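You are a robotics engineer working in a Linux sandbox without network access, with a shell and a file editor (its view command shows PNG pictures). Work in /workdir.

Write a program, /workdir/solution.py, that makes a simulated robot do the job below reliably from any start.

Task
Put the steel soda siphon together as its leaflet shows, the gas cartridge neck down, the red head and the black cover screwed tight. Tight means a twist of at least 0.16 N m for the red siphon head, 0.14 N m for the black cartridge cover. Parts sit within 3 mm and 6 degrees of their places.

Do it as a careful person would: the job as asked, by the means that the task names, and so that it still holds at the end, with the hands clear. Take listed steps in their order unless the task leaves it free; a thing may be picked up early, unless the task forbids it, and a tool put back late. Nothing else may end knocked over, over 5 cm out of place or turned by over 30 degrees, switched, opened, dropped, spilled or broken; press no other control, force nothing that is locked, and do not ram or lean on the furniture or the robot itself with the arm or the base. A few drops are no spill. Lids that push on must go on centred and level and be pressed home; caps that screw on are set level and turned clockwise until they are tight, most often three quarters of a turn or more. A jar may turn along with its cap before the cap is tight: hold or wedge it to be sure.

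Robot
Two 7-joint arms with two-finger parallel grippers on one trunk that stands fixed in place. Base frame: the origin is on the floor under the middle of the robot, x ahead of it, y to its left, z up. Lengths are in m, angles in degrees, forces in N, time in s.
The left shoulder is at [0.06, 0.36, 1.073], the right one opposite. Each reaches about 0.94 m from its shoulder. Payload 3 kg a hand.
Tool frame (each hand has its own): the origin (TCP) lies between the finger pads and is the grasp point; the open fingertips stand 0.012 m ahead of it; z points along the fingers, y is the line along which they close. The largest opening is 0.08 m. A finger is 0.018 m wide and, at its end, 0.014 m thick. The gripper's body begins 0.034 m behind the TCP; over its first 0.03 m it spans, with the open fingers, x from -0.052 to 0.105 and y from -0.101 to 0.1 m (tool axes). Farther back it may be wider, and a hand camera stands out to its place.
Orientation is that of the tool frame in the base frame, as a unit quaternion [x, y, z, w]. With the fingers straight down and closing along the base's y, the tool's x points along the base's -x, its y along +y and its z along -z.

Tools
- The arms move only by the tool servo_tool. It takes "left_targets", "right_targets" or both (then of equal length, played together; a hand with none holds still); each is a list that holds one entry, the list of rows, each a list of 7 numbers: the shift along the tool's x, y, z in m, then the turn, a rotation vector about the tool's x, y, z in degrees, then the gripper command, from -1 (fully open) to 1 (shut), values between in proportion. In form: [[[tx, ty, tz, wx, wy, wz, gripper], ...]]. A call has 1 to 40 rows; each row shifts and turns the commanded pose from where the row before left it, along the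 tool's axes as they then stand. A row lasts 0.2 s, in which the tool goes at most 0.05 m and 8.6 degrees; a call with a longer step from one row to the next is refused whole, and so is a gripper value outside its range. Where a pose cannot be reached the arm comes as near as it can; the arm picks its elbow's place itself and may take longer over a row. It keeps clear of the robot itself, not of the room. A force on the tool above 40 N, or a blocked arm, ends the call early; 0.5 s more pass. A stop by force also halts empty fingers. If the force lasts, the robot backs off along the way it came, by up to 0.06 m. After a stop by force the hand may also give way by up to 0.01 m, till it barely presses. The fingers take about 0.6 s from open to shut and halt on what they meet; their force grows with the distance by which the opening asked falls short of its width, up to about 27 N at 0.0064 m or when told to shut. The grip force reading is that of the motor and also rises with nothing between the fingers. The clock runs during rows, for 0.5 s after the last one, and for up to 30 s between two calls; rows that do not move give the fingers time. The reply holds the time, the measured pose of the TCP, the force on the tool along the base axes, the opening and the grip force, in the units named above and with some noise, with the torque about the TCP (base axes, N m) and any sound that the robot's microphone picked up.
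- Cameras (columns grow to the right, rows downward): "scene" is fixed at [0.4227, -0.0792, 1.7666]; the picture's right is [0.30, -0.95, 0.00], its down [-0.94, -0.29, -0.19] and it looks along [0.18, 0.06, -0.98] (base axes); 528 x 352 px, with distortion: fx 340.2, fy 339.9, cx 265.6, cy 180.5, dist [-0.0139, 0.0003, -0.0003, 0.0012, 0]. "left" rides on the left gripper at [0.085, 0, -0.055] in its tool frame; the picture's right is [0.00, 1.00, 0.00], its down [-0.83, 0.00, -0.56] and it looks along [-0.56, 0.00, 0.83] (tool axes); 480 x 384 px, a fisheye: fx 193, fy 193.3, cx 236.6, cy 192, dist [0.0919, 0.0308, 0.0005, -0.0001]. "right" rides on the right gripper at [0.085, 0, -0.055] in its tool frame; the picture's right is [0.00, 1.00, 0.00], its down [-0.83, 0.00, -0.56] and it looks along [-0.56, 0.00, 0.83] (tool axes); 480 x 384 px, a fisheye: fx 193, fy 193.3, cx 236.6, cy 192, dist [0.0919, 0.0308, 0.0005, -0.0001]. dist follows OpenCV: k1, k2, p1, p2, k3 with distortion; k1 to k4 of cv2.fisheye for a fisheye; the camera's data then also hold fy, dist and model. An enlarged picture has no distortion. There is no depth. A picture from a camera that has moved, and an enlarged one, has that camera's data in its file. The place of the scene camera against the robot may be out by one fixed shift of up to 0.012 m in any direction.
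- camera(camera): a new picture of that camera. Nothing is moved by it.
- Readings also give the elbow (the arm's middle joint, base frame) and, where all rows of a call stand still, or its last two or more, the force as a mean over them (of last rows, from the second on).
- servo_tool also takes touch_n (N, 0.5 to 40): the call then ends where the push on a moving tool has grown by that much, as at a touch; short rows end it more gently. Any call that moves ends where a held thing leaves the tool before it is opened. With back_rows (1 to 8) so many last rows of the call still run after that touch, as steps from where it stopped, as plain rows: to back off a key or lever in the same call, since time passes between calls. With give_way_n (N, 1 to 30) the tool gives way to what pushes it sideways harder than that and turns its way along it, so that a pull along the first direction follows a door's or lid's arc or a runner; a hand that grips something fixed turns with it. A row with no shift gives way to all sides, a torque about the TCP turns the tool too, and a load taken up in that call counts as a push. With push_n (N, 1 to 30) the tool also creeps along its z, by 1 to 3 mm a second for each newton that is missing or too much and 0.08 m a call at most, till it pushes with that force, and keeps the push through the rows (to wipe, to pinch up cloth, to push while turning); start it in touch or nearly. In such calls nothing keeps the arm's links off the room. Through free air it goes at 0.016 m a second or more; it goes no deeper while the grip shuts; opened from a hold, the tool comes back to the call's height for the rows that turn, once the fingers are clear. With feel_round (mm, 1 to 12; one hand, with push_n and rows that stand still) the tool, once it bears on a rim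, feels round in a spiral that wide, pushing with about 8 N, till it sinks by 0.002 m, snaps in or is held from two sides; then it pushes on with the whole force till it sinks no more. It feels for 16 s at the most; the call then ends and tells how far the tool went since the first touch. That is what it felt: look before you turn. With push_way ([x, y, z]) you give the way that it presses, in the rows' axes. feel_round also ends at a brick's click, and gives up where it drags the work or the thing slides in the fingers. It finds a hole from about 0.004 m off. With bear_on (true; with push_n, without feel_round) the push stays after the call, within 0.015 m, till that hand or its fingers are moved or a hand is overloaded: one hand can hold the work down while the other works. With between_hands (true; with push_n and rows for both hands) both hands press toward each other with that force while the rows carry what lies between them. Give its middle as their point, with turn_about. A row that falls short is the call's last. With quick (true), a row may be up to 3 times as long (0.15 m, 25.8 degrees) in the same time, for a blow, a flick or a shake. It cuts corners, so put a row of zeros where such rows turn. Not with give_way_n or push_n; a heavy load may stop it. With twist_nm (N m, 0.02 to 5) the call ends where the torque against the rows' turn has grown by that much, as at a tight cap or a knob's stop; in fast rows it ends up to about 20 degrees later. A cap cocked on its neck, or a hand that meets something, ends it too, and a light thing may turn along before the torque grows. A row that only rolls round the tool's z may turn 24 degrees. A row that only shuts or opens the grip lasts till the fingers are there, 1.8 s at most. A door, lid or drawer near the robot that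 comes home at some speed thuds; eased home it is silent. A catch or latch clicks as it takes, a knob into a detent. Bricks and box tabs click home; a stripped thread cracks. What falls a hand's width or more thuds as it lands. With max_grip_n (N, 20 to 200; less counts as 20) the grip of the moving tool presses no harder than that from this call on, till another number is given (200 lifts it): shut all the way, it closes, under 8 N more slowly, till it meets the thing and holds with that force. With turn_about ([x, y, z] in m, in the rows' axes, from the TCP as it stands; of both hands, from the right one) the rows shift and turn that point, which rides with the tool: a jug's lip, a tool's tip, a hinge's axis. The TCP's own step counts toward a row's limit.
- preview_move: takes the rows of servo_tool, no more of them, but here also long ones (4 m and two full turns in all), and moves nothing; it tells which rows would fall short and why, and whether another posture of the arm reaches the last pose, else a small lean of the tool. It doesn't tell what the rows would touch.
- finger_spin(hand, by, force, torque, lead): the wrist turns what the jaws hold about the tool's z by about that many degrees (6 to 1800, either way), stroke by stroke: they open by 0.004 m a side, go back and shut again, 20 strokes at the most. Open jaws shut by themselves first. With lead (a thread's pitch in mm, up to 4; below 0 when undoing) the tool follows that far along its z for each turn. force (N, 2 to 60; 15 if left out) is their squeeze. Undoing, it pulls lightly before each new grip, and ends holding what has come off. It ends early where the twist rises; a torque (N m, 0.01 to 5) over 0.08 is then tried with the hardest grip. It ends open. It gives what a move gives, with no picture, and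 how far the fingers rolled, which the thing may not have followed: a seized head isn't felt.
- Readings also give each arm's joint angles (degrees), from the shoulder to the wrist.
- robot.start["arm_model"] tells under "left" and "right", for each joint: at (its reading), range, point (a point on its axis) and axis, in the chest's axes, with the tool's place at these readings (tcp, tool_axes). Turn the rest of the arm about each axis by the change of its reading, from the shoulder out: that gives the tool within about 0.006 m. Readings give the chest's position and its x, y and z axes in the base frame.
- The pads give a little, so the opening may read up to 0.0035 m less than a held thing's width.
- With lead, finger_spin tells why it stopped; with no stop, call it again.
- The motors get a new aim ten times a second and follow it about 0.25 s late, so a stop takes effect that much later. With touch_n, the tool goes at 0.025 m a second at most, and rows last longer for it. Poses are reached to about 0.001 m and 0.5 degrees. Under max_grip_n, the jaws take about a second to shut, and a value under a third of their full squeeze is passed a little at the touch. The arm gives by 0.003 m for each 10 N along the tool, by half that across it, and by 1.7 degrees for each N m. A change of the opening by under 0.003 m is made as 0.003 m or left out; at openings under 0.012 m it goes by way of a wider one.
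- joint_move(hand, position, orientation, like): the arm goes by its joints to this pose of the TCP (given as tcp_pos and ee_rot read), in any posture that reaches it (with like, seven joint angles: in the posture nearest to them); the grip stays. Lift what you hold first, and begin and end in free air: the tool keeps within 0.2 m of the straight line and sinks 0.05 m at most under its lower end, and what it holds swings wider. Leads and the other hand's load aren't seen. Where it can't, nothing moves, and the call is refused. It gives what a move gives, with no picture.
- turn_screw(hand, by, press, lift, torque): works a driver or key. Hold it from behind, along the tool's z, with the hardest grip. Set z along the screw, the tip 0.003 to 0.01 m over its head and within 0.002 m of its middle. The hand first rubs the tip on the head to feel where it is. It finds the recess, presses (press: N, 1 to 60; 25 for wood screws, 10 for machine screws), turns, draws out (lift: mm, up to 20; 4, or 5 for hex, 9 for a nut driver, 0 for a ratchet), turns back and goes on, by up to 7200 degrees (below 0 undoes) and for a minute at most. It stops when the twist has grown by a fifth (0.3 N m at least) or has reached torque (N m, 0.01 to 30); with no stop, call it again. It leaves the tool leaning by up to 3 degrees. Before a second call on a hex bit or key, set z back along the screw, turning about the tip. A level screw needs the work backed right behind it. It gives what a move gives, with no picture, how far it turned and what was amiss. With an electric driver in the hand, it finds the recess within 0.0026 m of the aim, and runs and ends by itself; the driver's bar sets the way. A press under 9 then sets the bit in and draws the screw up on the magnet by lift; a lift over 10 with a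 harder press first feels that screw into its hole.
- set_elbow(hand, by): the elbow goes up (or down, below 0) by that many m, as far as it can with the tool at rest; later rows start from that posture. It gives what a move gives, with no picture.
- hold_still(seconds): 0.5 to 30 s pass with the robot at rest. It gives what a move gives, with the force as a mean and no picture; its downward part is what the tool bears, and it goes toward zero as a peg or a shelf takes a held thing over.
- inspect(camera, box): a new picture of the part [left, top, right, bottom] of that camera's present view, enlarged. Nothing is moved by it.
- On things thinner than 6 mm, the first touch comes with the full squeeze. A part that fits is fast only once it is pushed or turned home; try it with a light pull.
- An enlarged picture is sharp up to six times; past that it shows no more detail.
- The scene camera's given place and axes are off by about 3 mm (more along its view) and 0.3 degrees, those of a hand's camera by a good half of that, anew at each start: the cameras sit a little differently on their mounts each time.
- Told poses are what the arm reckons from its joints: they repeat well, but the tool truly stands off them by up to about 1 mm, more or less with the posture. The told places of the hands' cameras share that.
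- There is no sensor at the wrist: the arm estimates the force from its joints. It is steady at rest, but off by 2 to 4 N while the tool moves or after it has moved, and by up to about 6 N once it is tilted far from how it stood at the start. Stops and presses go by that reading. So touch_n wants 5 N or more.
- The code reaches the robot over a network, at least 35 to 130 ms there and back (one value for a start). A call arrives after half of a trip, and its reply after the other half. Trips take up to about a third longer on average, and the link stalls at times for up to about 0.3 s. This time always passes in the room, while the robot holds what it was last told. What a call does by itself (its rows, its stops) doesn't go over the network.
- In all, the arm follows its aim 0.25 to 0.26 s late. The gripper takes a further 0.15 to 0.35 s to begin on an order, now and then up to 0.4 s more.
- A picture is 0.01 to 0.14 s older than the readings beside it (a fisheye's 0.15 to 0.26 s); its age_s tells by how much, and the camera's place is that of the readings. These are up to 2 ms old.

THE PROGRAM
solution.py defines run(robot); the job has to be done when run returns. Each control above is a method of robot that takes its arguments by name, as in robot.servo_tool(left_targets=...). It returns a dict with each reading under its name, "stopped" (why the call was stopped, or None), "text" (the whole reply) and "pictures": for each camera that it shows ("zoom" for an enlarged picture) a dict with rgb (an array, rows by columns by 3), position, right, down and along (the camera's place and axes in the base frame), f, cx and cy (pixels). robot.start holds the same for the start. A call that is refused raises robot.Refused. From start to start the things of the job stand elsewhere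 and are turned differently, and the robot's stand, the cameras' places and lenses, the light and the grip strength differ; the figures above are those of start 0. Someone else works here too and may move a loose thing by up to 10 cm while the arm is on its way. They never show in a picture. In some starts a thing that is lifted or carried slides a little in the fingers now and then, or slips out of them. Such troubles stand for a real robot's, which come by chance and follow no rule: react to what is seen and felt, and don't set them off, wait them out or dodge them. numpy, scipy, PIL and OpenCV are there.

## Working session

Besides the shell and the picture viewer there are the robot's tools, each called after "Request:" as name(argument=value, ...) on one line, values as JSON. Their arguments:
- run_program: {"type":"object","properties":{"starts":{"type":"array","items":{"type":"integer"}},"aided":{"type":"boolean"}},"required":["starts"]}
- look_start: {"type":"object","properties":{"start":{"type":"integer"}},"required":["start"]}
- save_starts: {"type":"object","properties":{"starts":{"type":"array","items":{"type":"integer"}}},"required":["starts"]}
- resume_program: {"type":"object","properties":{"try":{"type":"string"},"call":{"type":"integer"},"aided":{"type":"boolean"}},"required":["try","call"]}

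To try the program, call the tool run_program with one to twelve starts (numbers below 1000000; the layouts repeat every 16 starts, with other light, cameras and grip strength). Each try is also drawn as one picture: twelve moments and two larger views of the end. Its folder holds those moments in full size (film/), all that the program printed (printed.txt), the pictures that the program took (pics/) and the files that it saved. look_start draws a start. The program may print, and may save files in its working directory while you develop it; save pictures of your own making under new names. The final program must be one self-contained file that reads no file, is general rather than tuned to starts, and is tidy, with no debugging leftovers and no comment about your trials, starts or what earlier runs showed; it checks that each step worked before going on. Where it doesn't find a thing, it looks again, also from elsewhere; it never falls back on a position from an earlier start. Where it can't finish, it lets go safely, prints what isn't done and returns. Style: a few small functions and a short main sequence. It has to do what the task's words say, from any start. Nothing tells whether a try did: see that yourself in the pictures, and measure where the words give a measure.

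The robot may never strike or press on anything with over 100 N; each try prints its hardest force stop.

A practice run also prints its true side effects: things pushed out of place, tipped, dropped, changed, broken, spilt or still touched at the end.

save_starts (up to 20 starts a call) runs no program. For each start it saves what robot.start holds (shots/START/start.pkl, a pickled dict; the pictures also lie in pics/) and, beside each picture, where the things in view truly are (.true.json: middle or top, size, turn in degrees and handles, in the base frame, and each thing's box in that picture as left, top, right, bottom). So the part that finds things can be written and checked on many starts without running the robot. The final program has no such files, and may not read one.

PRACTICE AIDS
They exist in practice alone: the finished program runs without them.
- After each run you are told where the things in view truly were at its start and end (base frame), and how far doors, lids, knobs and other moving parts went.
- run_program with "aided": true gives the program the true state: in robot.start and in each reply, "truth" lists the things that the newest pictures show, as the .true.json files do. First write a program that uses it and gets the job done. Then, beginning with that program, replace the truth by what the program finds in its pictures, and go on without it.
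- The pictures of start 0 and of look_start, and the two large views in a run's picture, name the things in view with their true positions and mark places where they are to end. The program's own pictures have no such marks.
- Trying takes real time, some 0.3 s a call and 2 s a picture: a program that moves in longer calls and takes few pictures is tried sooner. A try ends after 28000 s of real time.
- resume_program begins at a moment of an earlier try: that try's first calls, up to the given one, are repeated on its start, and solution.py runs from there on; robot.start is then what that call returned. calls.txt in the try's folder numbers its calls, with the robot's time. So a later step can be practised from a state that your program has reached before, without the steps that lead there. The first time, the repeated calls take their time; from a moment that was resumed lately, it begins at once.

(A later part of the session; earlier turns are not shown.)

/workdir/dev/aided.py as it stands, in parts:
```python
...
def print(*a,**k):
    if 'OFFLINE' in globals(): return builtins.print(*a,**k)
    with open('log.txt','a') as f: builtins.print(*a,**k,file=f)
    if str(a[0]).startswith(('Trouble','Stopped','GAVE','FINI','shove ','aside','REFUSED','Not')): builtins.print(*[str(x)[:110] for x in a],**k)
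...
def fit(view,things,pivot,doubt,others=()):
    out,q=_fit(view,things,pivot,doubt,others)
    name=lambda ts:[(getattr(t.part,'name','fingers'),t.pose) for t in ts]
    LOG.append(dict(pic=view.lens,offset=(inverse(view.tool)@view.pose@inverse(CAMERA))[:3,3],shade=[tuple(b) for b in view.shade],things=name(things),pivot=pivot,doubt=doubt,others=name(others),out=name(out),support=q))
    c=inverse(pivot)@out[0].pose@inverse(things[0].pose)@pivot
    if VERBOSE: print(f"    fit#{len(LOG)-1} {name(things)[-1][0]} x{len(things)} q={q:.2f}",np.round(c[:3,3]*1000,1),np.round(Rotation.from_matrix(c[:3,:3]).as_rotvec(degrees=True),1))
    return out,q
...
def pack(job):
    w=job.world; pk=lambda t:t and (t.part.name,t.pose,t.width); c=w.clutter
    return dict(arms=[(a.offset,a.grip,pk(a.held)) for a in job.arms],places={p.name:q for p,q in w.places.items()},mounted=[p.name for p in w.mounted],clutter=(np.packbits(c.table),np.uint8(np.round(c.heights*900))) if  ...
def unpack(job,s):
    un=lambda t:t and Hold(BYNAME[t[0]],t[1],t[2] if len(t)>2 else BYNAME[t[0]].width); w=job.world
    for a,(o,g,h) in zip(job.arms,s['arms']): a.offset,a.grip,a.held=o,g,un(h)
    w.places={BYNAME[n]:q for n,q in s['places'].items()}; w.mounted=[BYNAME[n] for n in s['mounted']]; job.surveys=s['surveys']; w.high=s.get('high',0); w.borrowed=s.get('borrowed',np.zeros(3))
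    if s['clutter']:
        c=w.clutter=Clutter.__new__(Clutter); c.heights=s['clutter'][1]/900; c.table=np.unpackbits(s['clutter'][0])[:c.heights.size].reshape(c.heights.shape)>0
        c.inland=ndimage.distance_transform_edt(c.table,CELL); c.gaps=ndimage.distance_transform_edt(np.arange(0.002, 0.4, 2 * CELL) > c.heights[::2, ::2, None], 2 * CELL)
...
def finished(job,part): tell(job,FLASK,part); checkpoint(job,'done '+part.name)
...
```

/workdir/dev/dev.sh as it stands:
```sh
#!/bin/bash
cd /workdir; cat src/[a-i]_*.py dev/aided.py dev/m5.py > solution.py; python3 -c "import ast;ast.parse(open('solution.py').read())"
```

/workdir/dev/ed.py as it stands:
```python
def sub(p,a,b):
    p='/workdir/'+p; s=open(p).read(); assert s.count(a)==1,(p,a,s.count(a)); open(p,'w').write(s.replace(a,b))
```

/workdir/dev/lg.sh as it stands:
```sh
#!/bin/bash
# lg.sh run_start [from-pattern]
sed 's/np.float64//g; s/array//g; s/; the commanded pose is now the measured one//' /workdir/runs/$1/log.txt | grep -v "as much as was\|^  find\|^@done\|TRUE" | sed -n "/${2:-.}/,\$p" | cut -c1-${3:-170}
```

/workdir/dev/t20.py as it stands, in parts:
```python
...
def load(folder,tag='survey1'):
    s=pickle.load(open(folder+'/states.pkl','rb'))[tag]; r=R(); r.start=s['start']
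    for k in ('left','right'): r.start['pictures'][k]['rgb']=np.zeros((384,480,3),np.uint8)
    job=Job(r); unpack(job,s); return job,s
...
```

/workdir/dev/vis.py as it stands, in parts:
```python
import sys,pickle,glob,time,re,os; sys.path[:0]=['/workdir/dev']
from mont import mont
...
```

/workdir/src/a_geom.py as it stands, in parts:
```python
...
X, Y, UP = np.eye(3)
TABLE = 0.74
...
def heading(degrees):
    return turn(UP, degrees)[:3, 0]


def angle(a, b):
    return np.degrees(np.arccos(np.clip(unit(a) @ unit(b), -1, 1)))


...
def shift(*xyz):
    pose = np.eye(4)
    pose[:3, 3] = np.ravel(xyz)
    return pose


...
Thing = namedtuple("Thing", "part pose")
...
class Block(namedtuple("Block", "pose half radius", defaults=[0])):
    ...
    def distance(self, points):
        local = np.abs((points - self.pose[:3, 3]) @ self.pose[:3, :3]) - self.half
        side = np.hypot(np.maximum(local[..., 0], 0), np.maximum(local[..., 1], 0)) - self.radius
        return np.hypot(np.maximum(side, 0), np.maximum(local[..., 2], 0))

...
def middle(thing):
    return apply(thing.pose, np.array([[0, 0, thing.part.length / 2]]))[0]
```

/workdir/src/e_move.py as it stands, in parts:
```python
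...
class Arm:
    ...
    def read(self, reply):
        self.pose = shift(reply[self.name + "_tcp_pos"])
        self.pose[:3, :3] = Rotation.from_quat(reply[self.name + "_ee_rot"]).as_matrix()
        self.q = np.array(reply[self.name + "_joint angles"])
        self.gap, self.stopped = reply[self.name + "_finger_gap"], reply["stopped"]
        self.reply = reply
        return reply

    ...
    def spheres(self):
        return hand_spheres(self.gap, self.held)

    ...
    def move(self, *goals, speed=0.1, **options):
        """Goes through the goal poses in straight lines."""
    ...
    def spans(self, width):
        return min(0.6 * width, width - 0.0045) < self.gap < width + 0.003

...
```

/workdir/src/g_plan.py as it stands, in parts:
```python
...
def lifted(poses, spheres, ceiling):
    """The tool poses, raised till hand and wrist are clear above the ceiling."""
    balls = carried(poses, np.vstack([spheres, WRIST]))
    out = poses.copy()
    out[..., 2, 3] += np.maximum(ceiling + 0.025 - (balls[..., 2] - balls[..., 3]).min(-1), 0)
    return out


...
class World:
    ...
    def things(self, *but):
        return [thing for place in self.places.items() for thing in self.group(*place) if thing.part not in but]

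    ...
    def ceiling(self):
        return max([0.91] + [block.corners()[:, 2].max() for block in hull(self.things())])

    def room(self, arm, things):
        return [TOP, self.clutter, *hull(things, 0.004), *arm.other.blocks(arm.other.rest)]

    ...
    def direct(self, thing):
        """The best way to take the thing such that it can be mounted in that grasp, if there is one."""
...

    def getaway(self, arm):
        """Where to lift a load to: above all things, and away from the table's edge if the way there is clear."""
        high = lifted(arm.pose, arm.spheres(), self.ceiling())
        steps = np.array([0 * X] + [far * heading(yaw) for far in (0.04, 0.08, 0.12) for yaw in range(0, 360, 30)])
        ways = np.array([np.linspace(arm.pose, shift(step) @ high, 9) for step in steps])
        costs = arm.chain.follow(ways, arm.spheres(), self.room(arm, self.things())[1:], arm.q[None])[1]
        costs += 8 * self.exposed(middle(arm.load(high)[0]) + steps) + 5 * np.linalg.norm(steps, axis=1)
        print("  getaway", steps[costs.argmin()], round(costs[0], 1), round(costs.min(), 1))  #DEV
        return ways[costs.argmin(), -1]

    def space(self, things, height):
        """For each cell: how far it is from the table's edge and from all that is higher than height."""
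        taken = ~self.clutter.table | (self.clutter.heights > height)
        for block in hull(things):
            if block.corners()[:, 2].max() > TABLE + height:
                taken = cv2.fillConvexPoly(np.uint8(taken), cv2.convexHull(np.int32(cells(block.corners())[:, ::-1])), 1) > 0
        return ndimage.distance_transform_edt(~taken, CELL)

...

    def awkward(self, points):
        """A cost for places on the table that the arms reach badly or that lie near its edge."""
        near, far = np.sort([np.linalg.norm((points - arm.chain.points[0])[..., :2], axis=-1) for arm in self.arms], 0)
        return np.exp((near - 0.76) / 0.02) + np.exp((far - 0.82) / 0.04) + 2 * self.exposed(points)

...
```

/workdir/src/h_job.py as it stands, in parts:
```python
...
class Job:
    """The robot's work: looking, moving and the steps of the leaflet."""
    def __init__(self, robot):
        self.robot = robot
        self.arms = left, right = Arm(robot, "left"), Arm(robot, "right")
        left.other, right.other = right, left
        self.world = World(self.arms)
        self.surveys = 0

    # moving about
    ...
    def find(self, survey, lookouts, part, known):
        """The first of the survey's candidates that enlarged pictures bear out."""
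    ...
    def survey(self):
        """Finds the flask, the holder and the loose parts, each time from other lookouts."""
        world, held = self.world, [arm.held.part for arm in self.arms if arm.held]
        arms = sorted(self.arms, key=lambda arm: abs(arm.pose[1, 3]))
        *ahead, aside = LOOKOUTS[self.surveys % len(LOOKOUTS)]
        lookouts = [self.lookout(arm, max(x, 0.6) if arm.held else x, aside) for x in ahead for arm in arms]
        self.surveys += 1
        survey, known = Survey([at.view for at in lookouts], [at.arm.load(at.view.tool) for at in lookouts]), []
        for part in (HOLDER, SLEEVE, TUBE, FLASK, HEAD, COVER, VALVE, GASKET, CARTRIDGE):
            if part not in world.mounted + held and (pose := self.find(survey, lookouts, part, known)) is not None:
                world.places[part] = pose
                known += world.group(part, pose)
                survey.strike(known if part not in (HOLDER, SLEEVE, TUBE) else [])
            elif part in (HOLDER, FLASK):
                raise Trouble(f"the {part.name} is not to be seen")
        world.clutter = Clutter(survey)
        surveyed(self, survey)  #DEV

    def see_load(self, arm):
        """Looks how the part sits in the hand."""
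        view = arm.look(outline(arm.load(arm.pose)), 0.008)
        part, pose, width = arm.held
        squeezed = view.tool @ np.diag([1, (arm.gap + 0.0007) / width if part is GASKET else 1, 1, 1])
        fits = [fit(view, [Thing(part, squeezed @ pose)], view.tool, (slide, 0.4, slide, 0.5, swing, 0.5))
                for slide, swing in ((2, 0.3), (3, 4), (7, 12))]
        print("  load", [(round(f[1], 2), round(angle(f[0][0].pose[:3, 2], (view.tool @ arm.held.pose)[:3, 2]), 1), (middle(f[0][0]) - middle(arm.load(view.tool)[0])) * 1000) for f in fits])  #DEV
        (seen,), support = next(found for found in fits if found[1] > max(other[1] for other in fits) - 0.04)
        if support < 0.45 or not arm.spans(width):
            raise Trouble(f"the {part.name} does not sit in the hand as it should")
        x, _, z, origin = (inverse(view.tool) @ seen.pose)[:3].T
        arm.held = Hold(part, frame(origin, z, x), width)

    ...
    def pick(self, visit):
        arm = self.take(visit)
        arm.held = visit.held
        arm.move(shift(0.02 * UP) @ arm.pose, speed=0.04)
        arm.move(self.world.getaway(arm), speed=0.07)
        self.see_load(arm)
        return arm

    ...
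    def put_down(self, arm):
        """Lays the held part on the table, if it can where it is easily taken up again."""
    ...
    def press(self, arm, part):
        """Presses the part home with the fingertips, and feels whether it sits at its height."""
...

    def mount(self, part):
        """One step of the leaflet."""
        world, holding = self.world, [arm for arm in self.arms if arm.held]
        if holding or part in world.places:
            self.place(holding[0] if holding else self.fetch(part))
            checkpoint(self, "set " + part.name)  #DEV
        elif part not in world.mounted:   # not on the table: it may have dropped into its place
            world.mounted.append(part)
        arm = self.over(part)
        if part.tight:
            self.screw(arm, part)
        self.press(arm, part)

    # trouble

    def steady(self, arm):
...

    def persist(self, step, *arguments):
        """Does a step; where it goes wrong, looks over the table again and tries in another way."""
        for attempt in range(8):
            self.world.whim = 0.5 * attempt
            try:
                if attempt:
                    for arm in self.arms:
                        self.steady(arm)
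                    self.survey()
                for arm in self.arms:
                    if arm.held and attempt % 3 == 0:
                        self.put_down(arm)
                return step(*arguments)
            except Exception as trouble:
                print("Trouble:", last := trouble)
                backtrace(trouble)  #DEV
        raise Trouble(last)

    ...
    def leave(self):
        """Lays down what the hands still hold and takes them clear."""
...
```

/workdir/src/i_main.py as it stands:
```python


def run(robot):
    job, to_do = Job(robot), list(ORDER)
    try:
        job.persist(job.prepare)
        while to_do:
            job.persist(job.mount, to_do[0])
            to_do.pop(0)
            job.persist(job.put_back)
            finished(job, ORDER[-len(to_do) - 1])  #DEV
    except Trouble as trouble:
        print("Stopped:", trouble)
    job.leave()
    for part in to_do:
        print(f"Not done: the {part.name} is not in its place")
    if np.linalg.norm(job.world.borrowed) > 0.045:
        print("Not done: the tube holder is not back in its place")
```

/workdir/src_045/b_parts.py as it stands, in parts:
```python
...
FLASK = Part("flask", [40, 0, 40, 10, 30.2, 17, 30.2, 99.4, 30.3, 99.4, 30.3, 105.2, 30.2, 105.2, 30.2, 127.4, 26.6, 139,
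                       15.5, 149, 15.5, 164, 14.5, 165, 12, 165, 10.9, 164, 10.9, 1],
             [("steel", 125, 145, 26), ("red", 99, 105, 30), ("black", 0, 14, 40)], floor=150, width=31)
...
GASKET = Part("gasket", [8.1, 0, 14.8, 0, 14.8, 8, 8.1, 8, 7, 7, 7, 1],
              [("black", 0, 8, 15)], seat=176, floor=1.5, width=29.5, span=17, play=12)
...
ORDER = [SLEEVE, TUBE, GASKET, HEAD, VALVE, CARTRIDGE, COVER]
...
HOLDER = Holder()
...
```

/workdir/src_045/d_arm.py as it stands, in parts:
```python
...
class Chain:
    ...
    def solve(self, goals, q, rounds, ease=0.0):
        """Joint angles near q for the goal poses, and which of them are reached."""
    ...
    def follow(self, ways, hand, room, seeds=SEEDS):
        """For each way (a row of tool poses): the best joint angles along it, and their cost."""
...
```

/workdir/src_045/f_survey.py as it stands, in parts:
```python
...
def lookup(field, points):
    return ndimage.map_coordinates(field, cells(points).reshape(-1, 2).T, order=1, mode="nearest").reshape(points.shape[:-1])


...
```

```bash
cd /workdir; cat > /tmp/e5.py <<'EOF'
import sys; sys.path.insert(0,'/workdir/dev')
from ed import sub
G,H,I='src/g_plan.py','src/h_job.py','src/i_main.py'
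s=open(G).read(); a=s.index('    def getaway'); b=s.index('    def space')
open(G,'w').write(s[:a]+'''    def getaway(self, arm):
        """The poses through which to lift a load above all things; it stays low while it is near the table's edge."""
        top = lifted(arm.pose, arm.spheres(), self.ceiling())[2, 3] - arm.pose[2, 3]
        steps = [far * heading(yaw) for far in (0.04, 0.08, 0.12, 0.16) for yaw in range(0, 360, 30)]
        lines = np.array([[0 * UP] + [top * UP] * 3] + [[0 * UP, low * UP, step + high * UP, step + top * UP] for step in steps
                                                        for low in top * np.array([0, 0.15, 0.3, 0.6]) for high in (low, top)])
        passed = np.linspace(lines[:, :-1], lines[:, 1:], 6, axis=2)
        ways = np.array([[shift(point) @ arm.pose for point in legs[1:].reshape(-1, 3)] for legs in passed])
        costs = arm.chain.follow(ways, arm.spheres(), self.room(arm, self.things())[1:], arm.q[None])[1]
        costs[0] = min(costs[0], 4)   # straight up is known to be clear
        peril = self.peril(middle(arm.load(arm.pose)[0]) + passed)
        costs += 150 * (np.sum(peril.mean(2) * np.linalg.norm(np.diff(lines, axis=1), axis=2), 1) + 0.08 * peril[:, -1, -1])
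        print("  getaway", middle(arm.load(arm.pose)[0]), lines[costs.argmin(), 1:].ravel(), round(costs[0], 1), round(costs.min(), 1))  #DEV
        return [shift(point) @ arm.pose for point in lines[costs.argmin(), 1:]]

'''+s[b:])
sub(G,'''    def awkward(self, points):''','''    def peril(self, points):
        """How likely a part that fell from these points would be lost: off the table, among other things or out of reach."""
        scatter = 0.02 + 0.25 * (points[..., 2] - TABLE)
        reach = np.min([np.linalg.norm((points - arm.chain.points[0])[..., :2], axis=-1) for arm in self.arms], 0)
        return (0.03 + np.exp(-lookup(self.clutter.inland, points) / scatter) + 0.3 * np.exp((reach - 0.86) / scatter)
                + 0.3 * np.exp(-self.clutter.distance(points * [1, 1, 0] + TABLE * UP) / 0.02))

    def awkward(self, points):''')
sub(H,'arm.move(self.world.getaway(arm), speed=0.07)','arm.move(*self.world.getaway(arm), speed=0.07)')
sub(H,'''        fits = [fit(view, [Thing(part, squeezed @ pose)], view.tool, (slide, 0.4, slide, 0.5, swing, 0.5))
                for slide, swing in ((2, 0.3), (3, 4), (7, 12))]
''','''        guesses = [(0 * X, 2, 0.3), (0 * X, 3, 4), (0 * X, 7, 12)] + [(0.011 * way, 4, 5) for way in (X, -X, UP, -UP)]
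        fits = [fit(view, [Thing(part, squeezed @ shift(slid) @ pose)], view.tool, (slide, 0.4, slide, 0.5, swing, 0.5))
                for slid, slide, swing in guesses]
''')
s=open(H).read(); a=s.index('        print("  load"'); b=s.index('\n',a)+1
s=s[:a]+s[b:]; open(H,'w').write(s)
sub(H,'''        if support < 0.45 or not arm.spans(width):
''','''        print("  load", np.round([f[1] for f in fits], 2), round(angle(seen.pose[:3, 2], (view.tool @ pose)[:3, 2]), 1), (middle(seen) - middle(arm.load(view.tool)[0])) @ view.tool[:3, :3] * 1000)  #DEV
        if support < (0.38 if part is GASKET else 0.45) or not arm.spans(width):
''')
sub(H,'''        self.surveys = 0
''','''        self.to_do, self.surveys = list(ORDER), 0
''')
sub(H,'''            if part not in world.mounted + held and (pose := self.find(survey, lookouts, part, known)) is not None:
                world.places[part] = pose
''','''            if part not in (HOLDER, FLASK, *self.to_do) or part in held:
                continue
            if (pose := self.find(survey, lookouts, part, known)) is not None:
                world.places[part] = pose
                if part in world.mounted:   # it has not stayed on the siphon
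                    world.mounted.remove(part)
                    world.high = 0
''')
sub(H,'''    def mount(self, part):
        """One step of the leaflet."""
        world, holding = self.world, [arm for arm in self.arms if arm.held]
''','''    def mount(self):
        """The next step of the leaflet."""
        world, part, holding = self.world, self.to_do[0], [arm for arm in self.arms if arm.held]
        for arm in holding:
            if arm.held.part is not part:
                self.put_down(holding.pop())
''')
sub(H,'''        self.press(arm, part)

''','''        self.press(arm, part)
        self.to_do.pop(0)

''')
sub(H,'def persist(self, step, *arguments):','def persist(self, step):')
sub(H,'return step(*arguments)','return step()')
open(I,'w').write('''

def run(robot):
    job = Job(robot)
    try:
        job.persist(job.prepare)
        while job.to_do:
            job.persist(job.mount)
            job.persist(job.put_back)
            finished(job, job.world.mounted[-1])  #DEV
    except Trouble as trouble:
        print("Stopped:", trouble)
    job.leave()
    for part in job.to_do:
        print(f"Not done: the {part.name} is not in its place")
    if np.linalg.norm(job.world.borrowed) > 0.045:
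        print("Not done: the tube holder is not back in its place")
''')
sub('dev/aided.py',"surveys=job.surveys,high","to_do=len(job.to_do),surveys=job.surveys,high")
sub('dev/aided.py',"job.surveys=s['surveys'];","job.surveys=s['surveys']; job.to_do=ORDER[7-s.get('to_do',7-len(s['mounted'])):];")
EOF
python3 /tmp/e5.py; sed -n '/    def mount/,/^    # trouble/p' src/h_job.py
cat > dev/t37.py <<'EOF'
from t20 import *
for a in sys.argv[1:]:
    f=sorted(glob.glob(f'/workdir/runs/04[347]_start{a}/survey1.pkl'))[-1][:-12]
    for i in (3,4,5,6):
        try: job,s=load(f,'done '+ORDER[i-1].name)
        except KeyError: continue
        w=job.world; part=ORDER[i]
        if part in w.places and (v:=w.direct(Thing(part,w.places[part]))):
            arm=v.arm; arm.pose=shift(0,0,0.02)@v.way[3]; arm.q=arm.chain.solve(arm.pose[None],v.path[3:4],10)[0][0]; arm.held=v.held; arm.gap=v.held.width; del w.places[part]
            t=time.time(); print(a,part.name[-5:],round(float(lookup(w.clutter.inland,arm.pose[:3,3][None])[0]),2),end=''); w.getaway(arm)
print(time.time()-t)
EOF
cd dev; python3 t37.py 72 62 63 80 61
```

```text
    def mount(self):
        """The next step of the leaflet."""
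        world, part, holding = self.world, self.to_do[0], [arm for arm in self.arms if arm.held]
        for arm in holding:
            if arm.held.part is not part:
                self.put_down(holding.pop())
        if holding or part in world.places:
            self.place(holding[0] if holding else self.fetch(part))
            checkpoint(self, "set " + part.name)  #DEV
        elif part not in world.mounted:   # not on the table: it may have dropped into its place
            world.mounted.append(part)
        arm = self.over(part)
        if part.tight:
            self.screw(arm, part)
        self.press(arm, part)
        self.to_do.pop(0)

    # trouble
72  head 0.05  getaway [ 0.6  -0.07  0.78] [0.   0.   0.03 0.12 0.   0.22 0.12 0.   0.22] 14.3 9.2
62  head 0.04  getaway [0.53 0.1  0.78] [0.   0.   0.   0.12 0.   0.22 0.12 0.   0.22] 21.3 10.6
62 valve 0.07  getaway [ 0.73 -0.21  0.78] [0.   0.   0.   0.   0.16 0.23 0.   0.16 0.23] 18.5 8.8
62 ridge 0.19  getaway [0.67 0.18 0.79] [ 0.    0.    0.    0.07 -0.04  0.24  0.07 -0.04  0.24] 7.9 6.1
62 cover 0.13  getaway [ 0.76 -0.14  0.78] [ 0.    0.    0.04 -0.04  0.07  0.28 -0.04  0.07  0.28] 12.1 9.3
63  head 0.09  getaway [0.55 0.02 0.78] [0.   0.   0.   0.12 0.   0.22 0.12 0.   0.22] 16.1 9.1
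63 valve 0.27  getaway [0.74 0.16 0.78] [0.   0.   0.14 0.   0.04 0.23 0.   0.04 0.23] 4.2 4.2
63 ridge 0.37  getaway [0.84 0.19 0.79] [ 0.    0.    0.   -0.08  0.    0.24 -0.08  0.    0.24] 10.3 7.1
63 cover 0.09  getaway [ 0.81 -0.08  0.78] [ 0.    0.    0.04 -0.04  0.07  0.28 -0.04  0.07  0.28] 21.0 16.7
80  head 0.16  getaway [ 0.79 -0.12  0.78] [ 0.    0.    0.   -0.1   0.06  0.22 -0.1   0.06  0.22] 8.9 6.4
80 valve 0.06  getaway [ 0.54 -0.18  0.78] [0.   0.   0.   0.14 0.08 0.23 0.14 0.08 0.23] 18.1 10.7
80 ridge 0.14  getaway [0.62 0.14 0.79] [0.   0.   0.   0.12 0.   0.24 0.12 0.   0.24] 9.0 6.1
80 cover 0.06  getaway [ 0.54 -0.06  0.78] [0.   0.   0.04 0.1  0.06 0.28 0.1  0.06 0.28] 26.7 16.6
61  head 0.28  getaway [ 0.83 -0.01  0.78] [ 0.    0.    0.   -0.07 -0.04  0.   -0.07 -0.04  0.22] 12.8 8.6
61 valve 0.1  getaway [ 0.63 -0.01  0.78] [ 0.    0.    0.    0.07 -0.04  0.    0.07 -0.04  0.23] 12.7 7.5
61 ridge 0.01  getaway [0.53 0.01 0.79] [0.   0.   0.   0.12 0.   0.   0.12 0.   0.24] 43.7 17.2
61 cover 0.13  getaway [ 0.8  -0.16  0.78] [ 0.    0.    0.   -0.06  0.1   0.   -0.06  0.1   0.28] 15.5 10.0
0.2654566764831543
```

```bash
cd /workdir; cat > /tmp/e6.py <<'EOF'
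import sys; sys.path.insert(0,'/workdir/dev')
from ed import sub
G,H,I='src/g_plan.py','src/h_job.py','src/i_main.py'
sub(H,'''        for arm in holding:
            if arm.held.part is not part:
                self.put_down(holding.pop())
''','')
sub(H,'if arm.held and attempt % 3 == 0:','if arm.held and (attempt % 3 == 0 or arm.held.part is not self.to_do[0]):')
sub(G,'lines[:, 1:], 6, axis=2)','lines[:, 1:], 11, axis=2)')
sub(G,'''        ways = np.array([[shift(point) @ arm.pose for point in legs[1:].reshape(-1, 3)] for legs in passed])
        costs = arm.chain.follow(ways, arm.spheres(), self''','''        ways = np.tile(arm.pose, (len(lines), 22, 1, 1))
        ways[..., :3, 3] += passed[:, 1:].reshape(len(lines), 22, 3)
        costs = arm.chain.follow(ways, arm.spheres() + [0, 0, 0, 0.006], self''')
EOF
python3 /tmp/e6.py; dev/dev.sh; cd dev;  python3 t37.py 72 62 80 61 | cut -c1-130
```

```text
72  head 0.05  getaway [ 0.6  -0.07  0.78] [0.   0.   0.03 0.14 0.08 0.22 0.14 0.08 0.22] 14.3 9.9
62  head 0.04  getaway [0.53 0.1  0.78] [0.   0.   0.   0.14 0.08 0.22 0.14 0.08 0.22] 21.4 11.1
62 valve 0.07  getaway [ 0.73 -0.21  0.78] [0.   0.   0.   0.   0.16 0.23 0.   0.16 0.23] 18.6 9.0
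62 ridge 0.19  getaway [0.67 0.18 0.79] [ 0.    0.    0.    0.07 -0.04  0.24  0.07 -0.04  0.24] 7.9 6.1
62 cover 0.13  getaway [ 0.76 -0.14  0.78] [ 0.    0.    0.08 -0.04  0.07  0.28 -0.04  0.07  0.28] 12.0 9.7
80  head 0.16  getaway [ 0.79 -0.12  0.78] [ 0.    0.    0.   -0.1   0.06  0.22 -0.1   0.06  0.22] 8.9 6.4
80 valve 0.06  getaway [ 0.54 -0.18  0.78] [0.   0.   0.   0.14 0.08 0.23 0.14 0.08 0.23] 18.2 10.7
80 ridge 0.14  getaway [0.62 0.14 0.79] [0.   0.   0.   0.12 0.   0.24 0.12 0.   0.24] 9.0 6.1
80 cover 0.06  getaway [ 0.54 -0.06  0.78] [0.   0.   0.04 0.07 0.04 0.28 0.07 0.04 0.28] 26.9 18.4
61  head 0.28  getaway [ 0.83 -0.01  0.78] [ 0.    0.    0.07 -0.07 -0.04  0.07 -0.07 -0.04  0.22] 12.8 9.8
61 valve 0.1  getaway [ 0.63 -0.01  0.78] [ 0.    0.    0.    0.07 -0.04  0.    0.07 -0.04  0.23] 12.7 7.5
61 ridge 0.01  getaway [0.53 0.01 0.79] [0.   0.   0.   0.16 0.   0.24 0.16 0.   0.24] 43.8 20.5
61 cover 0.13  getaway [ 0.8  -0.16  0.78] [ 0.    0.    0.04 -0.06  0.1   0.04 -0.06  0.1   0.28] 15.4 10.1
0.4803190231323242
```

Request:
run_program(starts=[72,66,68,71,73,74,75,76], aided=true)

```text
start 72: the program ran to its end; ended at 787 s after 500 calls; force stops 0; side effects: none; picture: runs/048_start72/film.png
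truly, at the start (base frame, m): steel siphon flask middle [0.814, -0.147, 0.822], turned -171.0 degrees; white level sleeve middle [0.728, 0.085, 0.864], turned -125.0 degrees; blue riser tube middle [0.774, 0.054, 0.824], turned -125.0 degrees; siphon gasket middle [0.56, -0.157, 0.744], turned 108.0 degrees; brass gas valve middle [0.666, -0.045, 0.756], turned -84.0 degrees; gas cartridge middle [0.582, 0.065, 0.773], turned -132.0 degrees; red siphon head middle [0.602, -0.066, 0.76], turned -91.0 degrees; black cartridge cover middle [0.638, -0.226, 0.756], turned -92.0 degrees; cartridge holder middle [0.705, -0.215, 0.753], turned -90.0 degrees; empanada middle [0.647, 0.225, 0.759], turned -86.0 degrees; empanada middle [0.73, 0.225, 0.759], turned -93.0 degrees; tube holder middle [0.751, 0.069, 0.81], turned -125.0 degrees; empanada box left front ear middle [0.596, 0.392, 0.741], turned to -0.0 degrees (shut 90.0, open 0.0); baking tray middle [0.725, 0.225, 0.745], turned -90.0 degrees
truly, at the end (base frame, m): steel siphon flask middle [0.762, -0.126, 0.822], turned 152.0 degrees; white level sleeve middle [0.762, -0.126, 0.889], turned 160.0 degrees; blue riser tube middle [0.762, -0.126, 0.857], turned 159.0 degrees; siphon gasket middle [0.763, -0.126, 0.92], turned 63.0 degrees; brass gas valve middle [0.762, -0.126, 0.951], turned -59.0 degrees; gas cartridge middle [0.762, -0.125, 0.98], turned -130.0 degrees; red siphon head middle [0.76, -0.125, 0.925], turned -22.0 degrees; black cartridge cover middle [0.762, -0.126, 0.986], turned 70.0 degrees; empanada box left front ear middle [0.596, 0.392, 0.741], turned to -0.0 degrees (shut 90.0, open 0.0); empanada box left side middle [0.596, 0.493, 0.741], turned to 0.0 degrees (shut 90.0, open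 0.0)
truly, parts that move: empanada box left front ear turns from 90 (shut) to 0 (open) degrees: -0 at the start, -0 to -0 on the way, -0 at the end; empanada box inner wall turns from 90 (shut) to 0 (open) degrees: 0 at the start, 0 to 0 on the way, 0 at the end; empanada box wall top turns from 90 (shut) to 0 (open) degrees: -0 at the start, -0 to -0 on the way, -0 at the end; empanada box front wall turns from 90 (shut) to 0 (open) degrees: -0 at the start, -0 to -0 on the way, -0 at the end; empanada box left side turns from 90 (shut) to 0 (open) degrees: 0 at the start, 0 to 0 on the way, 0 at the end
FINISHED

start 66: the program ran to its end; ended at 867 s after 544 calls; force stops 0; side effects: none; picture: runs/048_start66/film.png
truly, at the start (base frame, m): steel siphon flask middle [0.715, 0.042, 0.822], turned -87.0 degrees; white level sleeve middle [0.747, 0.194, 0.864], turned -105.0 degrees; blue riser tube middle [0.801, 0.179, 0.824], turned -105.0 degrees; siphon gasket middle [0.798, 0.075, 0.744], turned 173.0 degrees; brass gas valve middle [0.603, 0.257, 0.756], turned 75.0 degrees; gas cartridge middle [0.854, 0.07, 0.773], turned 26.0 degrees; red siphon head middle [0.605, 0.128, 0.76], turned -144.0 degrees; black cartridge cover middle [0.803, -0.068, 0.756], turned 179.0 degrees; cartridge holder middle [0.705, -0.065, 0.753], turned -90.0 degrees; empanada middle [0.647, 0.375, 0.759], turned -86.0 degrees; empanada middle [0.73, 0.375, 0.759], turned -93.0 degrees; tube holder middle [0.774, 0.187, 0.81], turned -105.0 degrees; baking tray middle [0.725, 0.375, 0.745], turned -90.0 degrees
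truly, at the end (base frame, m): steel siphon flask middle [0.605, 0.186, 0.822], turned -125.0 degrees; white level sleeve middle [0.606, 0.186, 0.889], turned -174.0 degrees; blue riser tube middle [0.606, 0.186, 0.858], turned 175.0 degrees; siphon gasket middle [0.606, 0.186, 0.92], turned 169.0 degrees; brass gas valve middle [0.606, 0.186, 0.951], turned 35.0 degrees; gas cartridge middle [0.606, 0.185, 0.98], turned 30.0 degrees; red siphon head middle [0.608, 0.187, 0.925], turned -155.0 degrees; black cartridge cover middle [0.605, 0.186, 0.984], turned -82.0 degrees; empanada box left front ear middle [0.596, 0.542, 0.741], turned to -0.0 degrees (shut 90.0, open 0.0); empanada middle [0.647, 0.375, 0.759], turned -86.0 degrees
truly, parts that move: empanada box inner wall turns from 90 (shut) to 0 (open) degrees: 0 at the start, 0 to 0 on the way, 0 at the end; empanada box left front ear turns from 90 (shut) to 0 (open) degrees: -0 at the start, -0 to -0 on the way, -0 at the end; empanada box wall top turns from 90 (shut) to 0 (open) degrees: -0 at the start, -0 to -0 on the way, -0 at the end
FINISHED

start 68: the program ran to its end; ended at 926 s after 557 calls; force stops 0; side effects: none; picture: runs/048_start68/film.png
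truly, at the start (base frame, m): steel siphon flask middle [0.758, -0.093, 0.822], turned -93.0 degrees; white level sleeve middle [0.69, 0.036, 0.864], turned -61.0 degrees; blue riser tube middle [0.739, 0.062, 0.824], turned -61.0 degrees; siphon gasket middle [0.568, 0.03, 0.744], turned 82.0 degrees; brass gas valve middle [0.872, 0.007, 0.756], turned -16.0 degrees; gas cartridge middle [0.561, -0.055, 0.773], turned 160.0 degrees; red siphon head middle [0.609, -0.143, 0.76], turned -93.0 degrees; black cartridge cover middle [0.797, -0.175, 0.756], turned 177.0 degrees; cartridge holder middle [0.705, -0.215, 0.753], turned -90.0 degrees; tube holder middle [0.714, 0.049, 0.81], turned -61.0 degrees; empanada middle [0.647, 0.225, 0.759], turned -86.0 degrees; empanada middle [0.73, 0.225, 0.759], turned -93.0 degrees; baking tray middle [0.725, 0.225, 0.745], turned -90.0 degrees; empanada middle [0.813, 0.225, 0.759], turned -88.0 degrees; empanada box inner wall middle [0.725, 0.343, 0.741], turned to 0.0 degrees (shut 90.0, open 0.0); empanada box wall top middle [0.725, 0.368, 0.741], turned to -0.0 degrees (shut 90.0, open 0.0)
truly, at the end (base frame, m): steel siphon flask middle [0.587, -0.244, 0.822], turned -149.0 degrees; white level sleeve middle [0.588, -0.244, 0.889], turned -98.0 degrees; blue riser tube middle [0.588, -0.244, 0.858], turned -116.0 degrees; siphon gasket middle [0.588, -0.244, 0.92], turned -45.0 degrees; brass gas valve middle [0.588, -0.244, 0.951], turned -79.0 degrees; gas cartridge middle [0.589, -0.245, 0.981], turned 80.0 degrees; red siphon head middle [0.585, -0.242, 0.925], turned -36.0 degrees; black cartridge cover middle [0.587, -0.244, 0.984], turned -109.0 degrees; empanada box left front ear middle [0.596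, 0.392, 0.741], turned to -0.0 degrees (shut 90.0, open 0.0); empanada box left side middle [0.596, 0.493, 0.741], turned to 0.0 degrees (shut 90.0, open 0.0)
truly, parts that move: empanada box inner wall turns from 90 (shut) to 0 (open) degrees: 0 at the start, 0 to 0 on the way, 0 at the end; empanada box wall top turns from 90 (shut) to 0 (open) degrees: -0 at the start, -0 to -0 on the way, -0 at the end; empanada box left front ear turns from 90 (shut) to 0 (open) degrees: -0 at the start, -0 to -0 on the way, -0 at the end; empanada box front wall turns from 90 (shut) to 0 (open) degrees: -0 at the start, -0 to -0 on the way, -0 at the end; empanada box left side turns from 90 (shut) to 0 (open) degrees: 0 at the start, 0 to 0 on the way, 0 at the end
FINISHED

start 71: the program ran to its end; ended at 823 s after 512 calls; force stops 0; side effects: none; picture: runs/048_start71/film.png
truly, at the start (base frame, m): steel siphon flask middle [0.688, -0.073, 0.822], turned 82.0 degrees; white level sleeve middle [0.637, 0.112, 0.864], turned -94.0 degrees; blue riser tube middle [0.692, 0.108, 0.824], turned -94.0 degrees; siphon gasket middle [0.608, -0.209, 0.744], turned 41.0 degrees; brass gas valve middle [0.832, -0.033, 0.756], turned -166.0 degrees; gas cartridge middle [0.734, -0.248, 0.773], turned -114.0 degrees; red siphon head middle [0.542, 0.059, 0.76], turned -83.0 degrees; black cartridge cover middle [0.823, -0.123, 0.756], turned 144.0 degrees; cartridge holder middle [0.705, -0.165, 0.753], turned -90.0 degrees; tube holder middle [0.664, 0.11, 0.81], turned -94.0 degrees; empanada middle [0.647, 0.275, 0.759], turned -86.0 degrees; empanada middle [0.73, 0.275, 0.759], turned -93.0 degrees
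truly, at the end (base frame, m): steel siphon flask middle [0.663, 0.017, 0.822], turned 35.0 degrees; white level sleeve middle [0.663, 0.018, 0.889], turned -169.0 degrees; blue riser tube middle [0.663, 0.018, 0.858], turned -141.0 degrees; brass gas valve middle [0.663, 0.017, 0.951], turned -145.0 degrees; gas cartridge middle [0.663, 0.018, 0.98], turned -124.0 degrees; red siphon head middle [0.665, 0.017, 0.925], turned -179.0 degrees; black cartridge cover middle [0.663, 0.017, 0.984], turned -62.0 degrees; empanada box left front ear middle [0.596, 0.442, 0.741], turned to -0.0 degrees (shut 90.0, open 0.0); empanada box left side middle [0.596, 0.543, 0.741], turned to 0.0 degrees (shut 90.0, open 0.0)
truly, parts that move: empanada box inner wall turns from 90 (shut) to 0 (open) degrees: 0 at the start, 0 to 0 on the way, 0 at the end; empanada box left front ear turns from 90 (shut) to 0 (open) degrees: -0 at the start, -0 to -0 on the way, -0 at the end; empanada box left side turns from 90 (shut) to 0 (open) degrees: 0 at the start, 0 to 0 on the way, 0 at the end; empanada box wall top turns from 90 (shut) to 0 (open) degrees: -0 at the start, -0 to -0 on the way, -0 at the end; empanada box front wall turns from 90 (shut) to 0 (open) degrees: -0 at the start, -0 to -0 on the way, -0 at the end
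FINISHED

start 73: the program ran to its end; ended at 986 s after 650 calls; force stops 0; side effects: none; picture: runs/048_start73/film.png
truly, at the start (base frame, m): steel siphon flask middle [0.758, -0.04, 0.822], turned 73.0 degrees; white level sleeve middle [0.778, 0.074, 0.864], turned -85.0 degrees; blue riser tube middle [0.834, 0.079, 0.824], turned -85.0 degrees; siphon gasket middle [0.765, -0.241, 0.744], turned 148.0 degrees; brass gas valve middle [0.644, -0.178, 0.756], turned 51.0 degrees; gas cartridge middle [0.84, -0.196, 0.773], turned -147.0 degrees; red siphon head middle [0.662, 0.024, 0.772], turned -91.0 degrees; black cartridge cover middle [0.776, -0.136, 0.756], turned 14.0 degrees; empanada middle [0.647, 0.275, 0.759], turned -86.0 degrees; empanada middle [0.73, 0.275, 0.759], turned -93.0 degrees; baking tray middle [0.725, 0.275, 0.745], turned -90.0 degrees; tube holder middle [0.806, 0.076, 0.81], turned -85.0 degrees; empanada middle [0.813, 0.275, 0.759], turned -88.0 degrees; empanada box inner wall middle [0.725, 0.393, 0.741], turned to 0.0 degrees (shut 90.0, open 0.0); empanada box left front ear middle [0.596, 0.442, 0.741], turned to -0.0 degrees (shut 90.0, open 0.0); empanada box wall top middle [0.725, 0.418, 0.741], turned to -0.0 degrees (shut 90.0, open 0.0)
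truly, at the end (base frame, m): steel siphon flask middle [0.615, 0.142, 0.822], turned 5.0 degrees; brass gas valve middle [0.616, 0.141, 0.951], turned 43.0 degrees; gas cartridge middle [0.617, 0.14, 0.98], turned -142.0 degrees; red siphon head middle [0.617, 0.144, 0.925], turned -132.0 degrees; black cartridge cover middle [0.615, 0.142, 0.984], turned 140.0 degrees; empanada box left front ear middle [0.596, 0.442, 0.741], turned to -0.0 degrees (shut 90.0, open 0.0); empanada box left side middle [0.596, 0.543, 0.741], turned to 0.0 degrees (shut 90.0, open 0.0)
truly, parts that move: empanada box inner wall turns from 90 (shut) to 0 (open) degrees: 0 at the start, 0 to 0 on the way, 0 at the end; empanada box left front ear turns from 90 (shut) to 0 (open) degrees: -0 at the start, -0 to -0 on the way, -0 at the end; empanada box wall top turns from 90 (shut) to 0 (open) degrees: -0 at the start, -0 to -0 on the way, -0 at the end; empanada box front wall turns from 90 (shut) to 0 (open) degrees: -0 at the start, -0 to -0 on the way, -0 at the end; empanada box left side turns from 90 (shut) to 0 (open) degrees: 0 at the start, 0 to 0 on the way, 0 at the end; empanada box right front ear turns from 90 (shut) to 0 (open) degrees: -0 at the start, -0 to -0 on the way, -0 at the end
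Trouble: the red head is not to be seen
Trouble: stopped in row 1 (right hand): the held thing left the tool; the commanded pose is now the measured one
FINISHED

start 74: the program ran to its end; ended at 858 s after 555 calls; force stops 0; side effects: none; picture: runs/048_start74/film.png
truly, at the start (base frame, m): steel siphon flask middle [0.668, 0.15, 0.822], turned -179.0 degrees; white level sleeve middle [0.792, 0.255, 0.864], turned -115.0 degrees; blue riser tube middle [0.843, 0.231, 0.824], turned -115.0 degrees; siphon gasket middle [0.627, 0.253, 0.744], turned 12.0 degrees; brass gas valve middle [0.772, 0.053, 0.756], turned 7.0 degrees; gas cartridge middle [0.827, 0.108, 0.773], turned 13.0 degrees; red siphon head middle [0.646, -0.093, 0.76], turned -121.0 degrees; black cartridge cover middle [0.649, 0.036, 0.756], turned 103.0 degrees; empanada middle [0.697, 0.425, 0.759], turned -86.0 degrees; tube holder middle [0.817, 0.243, 0.81], turned -115.0 degrees; cartridge holder middle [0.755, -0.015, 0.753], turned -90.0 degrees; empanada middle [0.78, 0.425, 0.759], turned -93.0 degrees
truly, at the end (base frame, m): steel siphon flask middle [0.695, 0.196, 0.822], turned 158.0 degrees; white level sleeve middle [0.696, 0.196, 0.889], turned -166.0 degrees; blue riser tube middle [0.695, 0.196, 0.858], turned -121.0 degrees; siphon gasket middle [0.696, 0.196, 0.92], turned 28.0 degrees; brass gas valve middle [0.695, 0.196, 0.951], turned -143.0 degrees; gas cartridge middle [0.694, 0.196, 0.98], turned -155.0 degrees; red siphon head middle [0.698, 0.195, 0.925], turned 166.0 degrees; black cartridge cover middle [0.695, 0.196, 0.984], turned 66.0 degrees
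truly, parts that move: empanada box inner wall turns from 90 (shut) to 0 (open) degrees: 0 at the start, 0 to 0 on the way, 0 at the end; empanada box left front ear turns from 90 (shut) to 0 (open) degrees: -0 at the start, -0 to -0 on the way, -0 at the end; empanada box wall top turns from 90 (shut) to 0 (open) degrees: -0 at the start, -0 to -0 on the way, -0 at the end
Trouble: the fingers did not close on the gasket
FINISHED

start 75: the program ran to its end; ended at 1056 s after 644 calls; force stops 0; side effects: none; picture: runs/048_start75/film.png
truly, at the start (base frame, m): steel siphon flask middle [0.765, -0.057, 0.822], turned -87.0 degrees; white level sleeve middle [0.747, 0.049, 0.864], turned -92.0 degrees; blue riser tube middle [0.803, 0.048, 0.824], turned -92.0 degrees; siphon gasket middle [0.886, 0.124, 0.744], turned -169.0 degrees; brass gas valve middle [0.61, -0.143, 0.756], turned 39.0 degrees; gas cartridge middle [0.564, 0.055, 0.773], turned -49.0 degrees; red siphon head middle [0.611, -0.041, 0.76], turned 131.0 degrees; black cartridge cover middle [0.652, 0.13, 0.756], turned -48.0 degrees; empanada middle [0.647, 0.275, 0.759], turned -86.0 degrees; empanada middle [0.73, 0.275, 0.759], turned -93.0 degrees; baking tray middle [0.725, 0.275, 0.745], turned -90.0 degrees; tube holder middle [0.775, 0.049, 0.81], turned -92.0 degrees; empanada middle [0.813, 0.275, 0.759], turned -88.0 degrees; empanada box inner wall middle [0.725, 0.393, 0.741], turned to 0.0 degrees (shut 90.0, open 0.0); empanada box wall top middle [0.725, 0.418, 0.741], turned to -0.0 degrees (shut 90.0, open 0.0); cartridge holder middle [0.705, -0.165, 0.753], turned -90.0 degrees
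truly, at the end (base frame, m): steel siphon flask middle [0.768, -0.092, 0.822], turned -96.0 degrees; brass gas valve middle [0.768, -0.092, 0.951], turned 25.0 degrees; gas cartridge middle [0.768, -0.092, 0.98], turned -50.0 degrees; red siphon head middle [0.77, -0.091, 0.925], turned -155.0 degrees; black cartridge cover middle [0.768, -0.092, 0.984], turned 176.0 degrees; empanada box left front ear middle [0.596, 0.442, 0.741], turned to -0.0 degrees (shut 90.0, open 0.0); empanada box left side middle [0.596, 0.543, 0.741], turned to 0.0 degrees (shut 90.0, open 0.0)
truly, parts that move: empanada box inner wall turns from 90 (shut) to 0 (open) degrees: 0 at the start, 0 to 0 on the way, 0 at the end; empanada box wall top turns from 90 (shut) to 0 (open) degrees: -0 at the start, -0 to -0 on the way, -0 at the end; empanada box left front ear turns from 90 (shut) to 0 (open) degrees: -0 at the start, -0 to -0 on the way, -0 at the end; empanada box left side turns from 90 (shut) to 0 (open) degrees: 0 at the start, 0 to 0 on the way, 0 at the end; empanada box front wall turns from 90 (shut) to 0 (open) degrees: -0 at the start, -0 to -0 on the way, -0 at the end; empanada box right front ear turns from 90 (shut) to 0 (open) degrees: -0 at the start, -0 to -0 on the way, -0 at the end
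aside red head right 90 0.0245 2.74
Trouble: the brass valve is not where it was
aside black cover left 90 0.032 1.01
FINISHED

start 76: the program ran to its end; ended at 881 s after 560 calls; force stops 0; side effects: none; picture: runs/048_start76/film.png
truly, at the start (base frame, m): steel siphon flask middle [0.743, 0.061, 0.822], turned -160.0 degrees; white level sleeve middle [0.788, 0.173, 0.864], turned -83.0 degrees; blue riser tube middle [0.843, 0.179, 0.824], turned -83.0 degrees; siphon gasket middle [0.867, -0.095, 0.744], turned 17.0 degrees; brass gas valve middle [0.769, -0.033, 0.756], turned 107.0 degrees; gas cartridge middle [0.561, -0.068, 0.773], turned 39.0 degrees; red siphon head middle [0.603, 0.242, 0.76], turned 98.0 degrees; black cartridge cover middle [0.643, 0.117, 0.756], turned 102.0 degrees; cartridge holder middle [0.705, -0.065, 0.753], turned -90.0 degrees; empanada middle [0.647, 0.375, 0.759], turned -86.0 degrees; empanada middle [0.73, 0.375, 0.759], turned -93.0 degrees; baking tray middle [0.725, 0.375, 0.745], turned -90.0 degrees; empanada box left front ear middle [0.596, 0.542, 0.741], turned to -0.0 degrees (shut 90.0, open 0.0); tube holder middle [0.815, 0.176, 0.81], turned -83.0 degrees
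truly, at the end (base frame, m): steel siphon flask middle [0.75, 0.062, 0.822], turned 167.0 degrees; white level sleeve middle [0.75, 0.062, 0.889], turned -115.0 degrees; blue riser tube middle [0.75, 0.062, 0.858], turned -134.0 degrees; siphon gasket middle [0.751, 0.062, 0.92], turned -21.0 degrees; brass gas valve middle [0.75, 0.062, 0.951], turned 93.0 degrees; gas cartridge middle [0.75, 0.061, 0.98], turned 32.0 degrees; red siphon head middle [0.751, 0.06, 0.925], turned 121.0 degrees; black cartridge cover middle [0.75, 0.062, 0.984], turned -143.0 degrees; empanada box left front ear middle [0.596, 0.542, 0.741], turned to -0.0 degrees (shut 90.0, open 0.0); empanada middle [0.647, 0.375, 0.759], turned -86.0 degrees
truly, parts that move: empanada box left front ear turns from 90 (shut) to 0 (open) degrees: -0 at the start, -0 to -0 on the way, -0 at the end; empanada box inner wall turns from 90 (shut) to 0 (open) degrees: 0 at the start, 0 to 0 on the way, 0 at the end; empanada box wall top turns from 90 (shut) to 0 (open) degrees: -0 at the start, -0 to -0 on the way, -0 at the end
Trouble: the gasket is not where it was
FINISHED
```

```bash
cd /workdir; dev/lg.sh 048_start72 "@set black" 150; echo; dev/lg.sh 048_start73 "fetch" 150 | grep -B6 -A3 "^Trouble: stopped"; dev/lg.sh 048_start74 fetch 150 | grep -B4 "^Trouble"; echo; dev/lg.sh 048_start73 . 150 | head -8; grep "find red" runs/048_start73/log.txt runs/047_start65/log.txt; grep "find gas c" runs/047_start63/log.txt
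```

```text
@set black cover call 437
  top 0.57 [-2.28  0.08 -1.07] 0.8
  gap 0.0313 27.2
  stroke 256 4.5 -0.13 False
  top 0.56 [ 0.05  0.09 -2.04] 0.8
  gap 0.0304 27.9
  stroke 240 2.1 -0.12 False
  top 0.57 [-0.16  0.18 -1.31] 0.8
  gap 0.0304 27.9
  stroke 216 1.6 -0.12 True
  top 0.58 [ 0.13  0.25 -1.23] 0.9
  gap 0.0319 28.4
  stroke 28 0.0 -0.08 True
  top 0.61 [1.89 0.1  1.72] 0.3
  press 15 2.2 [-2.4, 0.5, 14.5]
  press 28 2.2 [-3.9, 0.1, 28.2]
  press 30 2.2 [-3.8, -0.8, 29.9]
FINISHED

  press 28 0.6 [-6.8, 0.8, 27.8]
fetch brass valve right lean 0 1.77
  close 0.81 [-0.   -1.58  0.  ]
  gap 0.0175 40.2
  getaway [ 0.64 -0.18  0.78] [0.   0.   0.03 0.06 0.1  0.03 0.06 0.1  0.23] 13.3 9.1
STOP 399 servo_tool stopped in row 1 (right hand): the held thing left the tool
Trouble: stopped in row 1 (right hand): the held thing left the tool
SURVEY errors  flask 1/0 valve 0/0 ridge 2/0 cover 1/0 holder 4
@survey3 call 440
fetch brass valve right lean 0 1.75
  press 28 0.5 [-6.1, 2.0, 28.1]
fetch gasket left lean -45 4.79
  close 0.81 [-0.4  -2.78  0.  ]
  gap 0.0 0.0
Trouble: the fingers did not close on the gasket

calibrated left [-0.77  0.09 -1.18] 0.83
calibrated right [-2.64  0.81  0.63] 0.73
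SURVEY errors  flask 2/0 leeve 0/0  tube 2/0 asket 3/0 valve 3/0 ridge 2/0 cover 3/0 holder 4
@survey1 call 74
Trouble: the red head is not to be seen
SURVEY errors  flask 1/0 leeve 1/0  tube 1/0 asket 2/0 valve 0/0 ridge 2/0  head 2/0 cover 2/0 holder 2
@survey2 call 132
  shoves flask now 20.0 best [11.03] 113
runs/048_start73/log.txt:  find red head 0.25 0.32
runs/048_start73/log.txt:  find red head 0.19 0.23
runs/048_start73/log.txt:  find red head 0.18 0.19
runs/048_start73/log.txt:  find red head 0.18 0.24
runs/048_start73/log.txt:  find red head 0.28 0.7
runs/047_start65/log.txt:  find red head 0.28 0.32
runs/047_start65/log.txt:  find red head 0.19 0.4
runs/047_start65/log.txt:  find red head 0.18 0.17
runs/047_start65/log.txt:  find red head 0.17 0.21
runs/047_start65/log.txt:  find red head 0.28 0.68
  find gas cartridge 0.37 0.34
  find gas cartridge 0.37 0.25
  find gas cartridge 0.37 0.29
  find gas cartridge 0.36 0.35
  find gas cartridge 0.4 0.86
```

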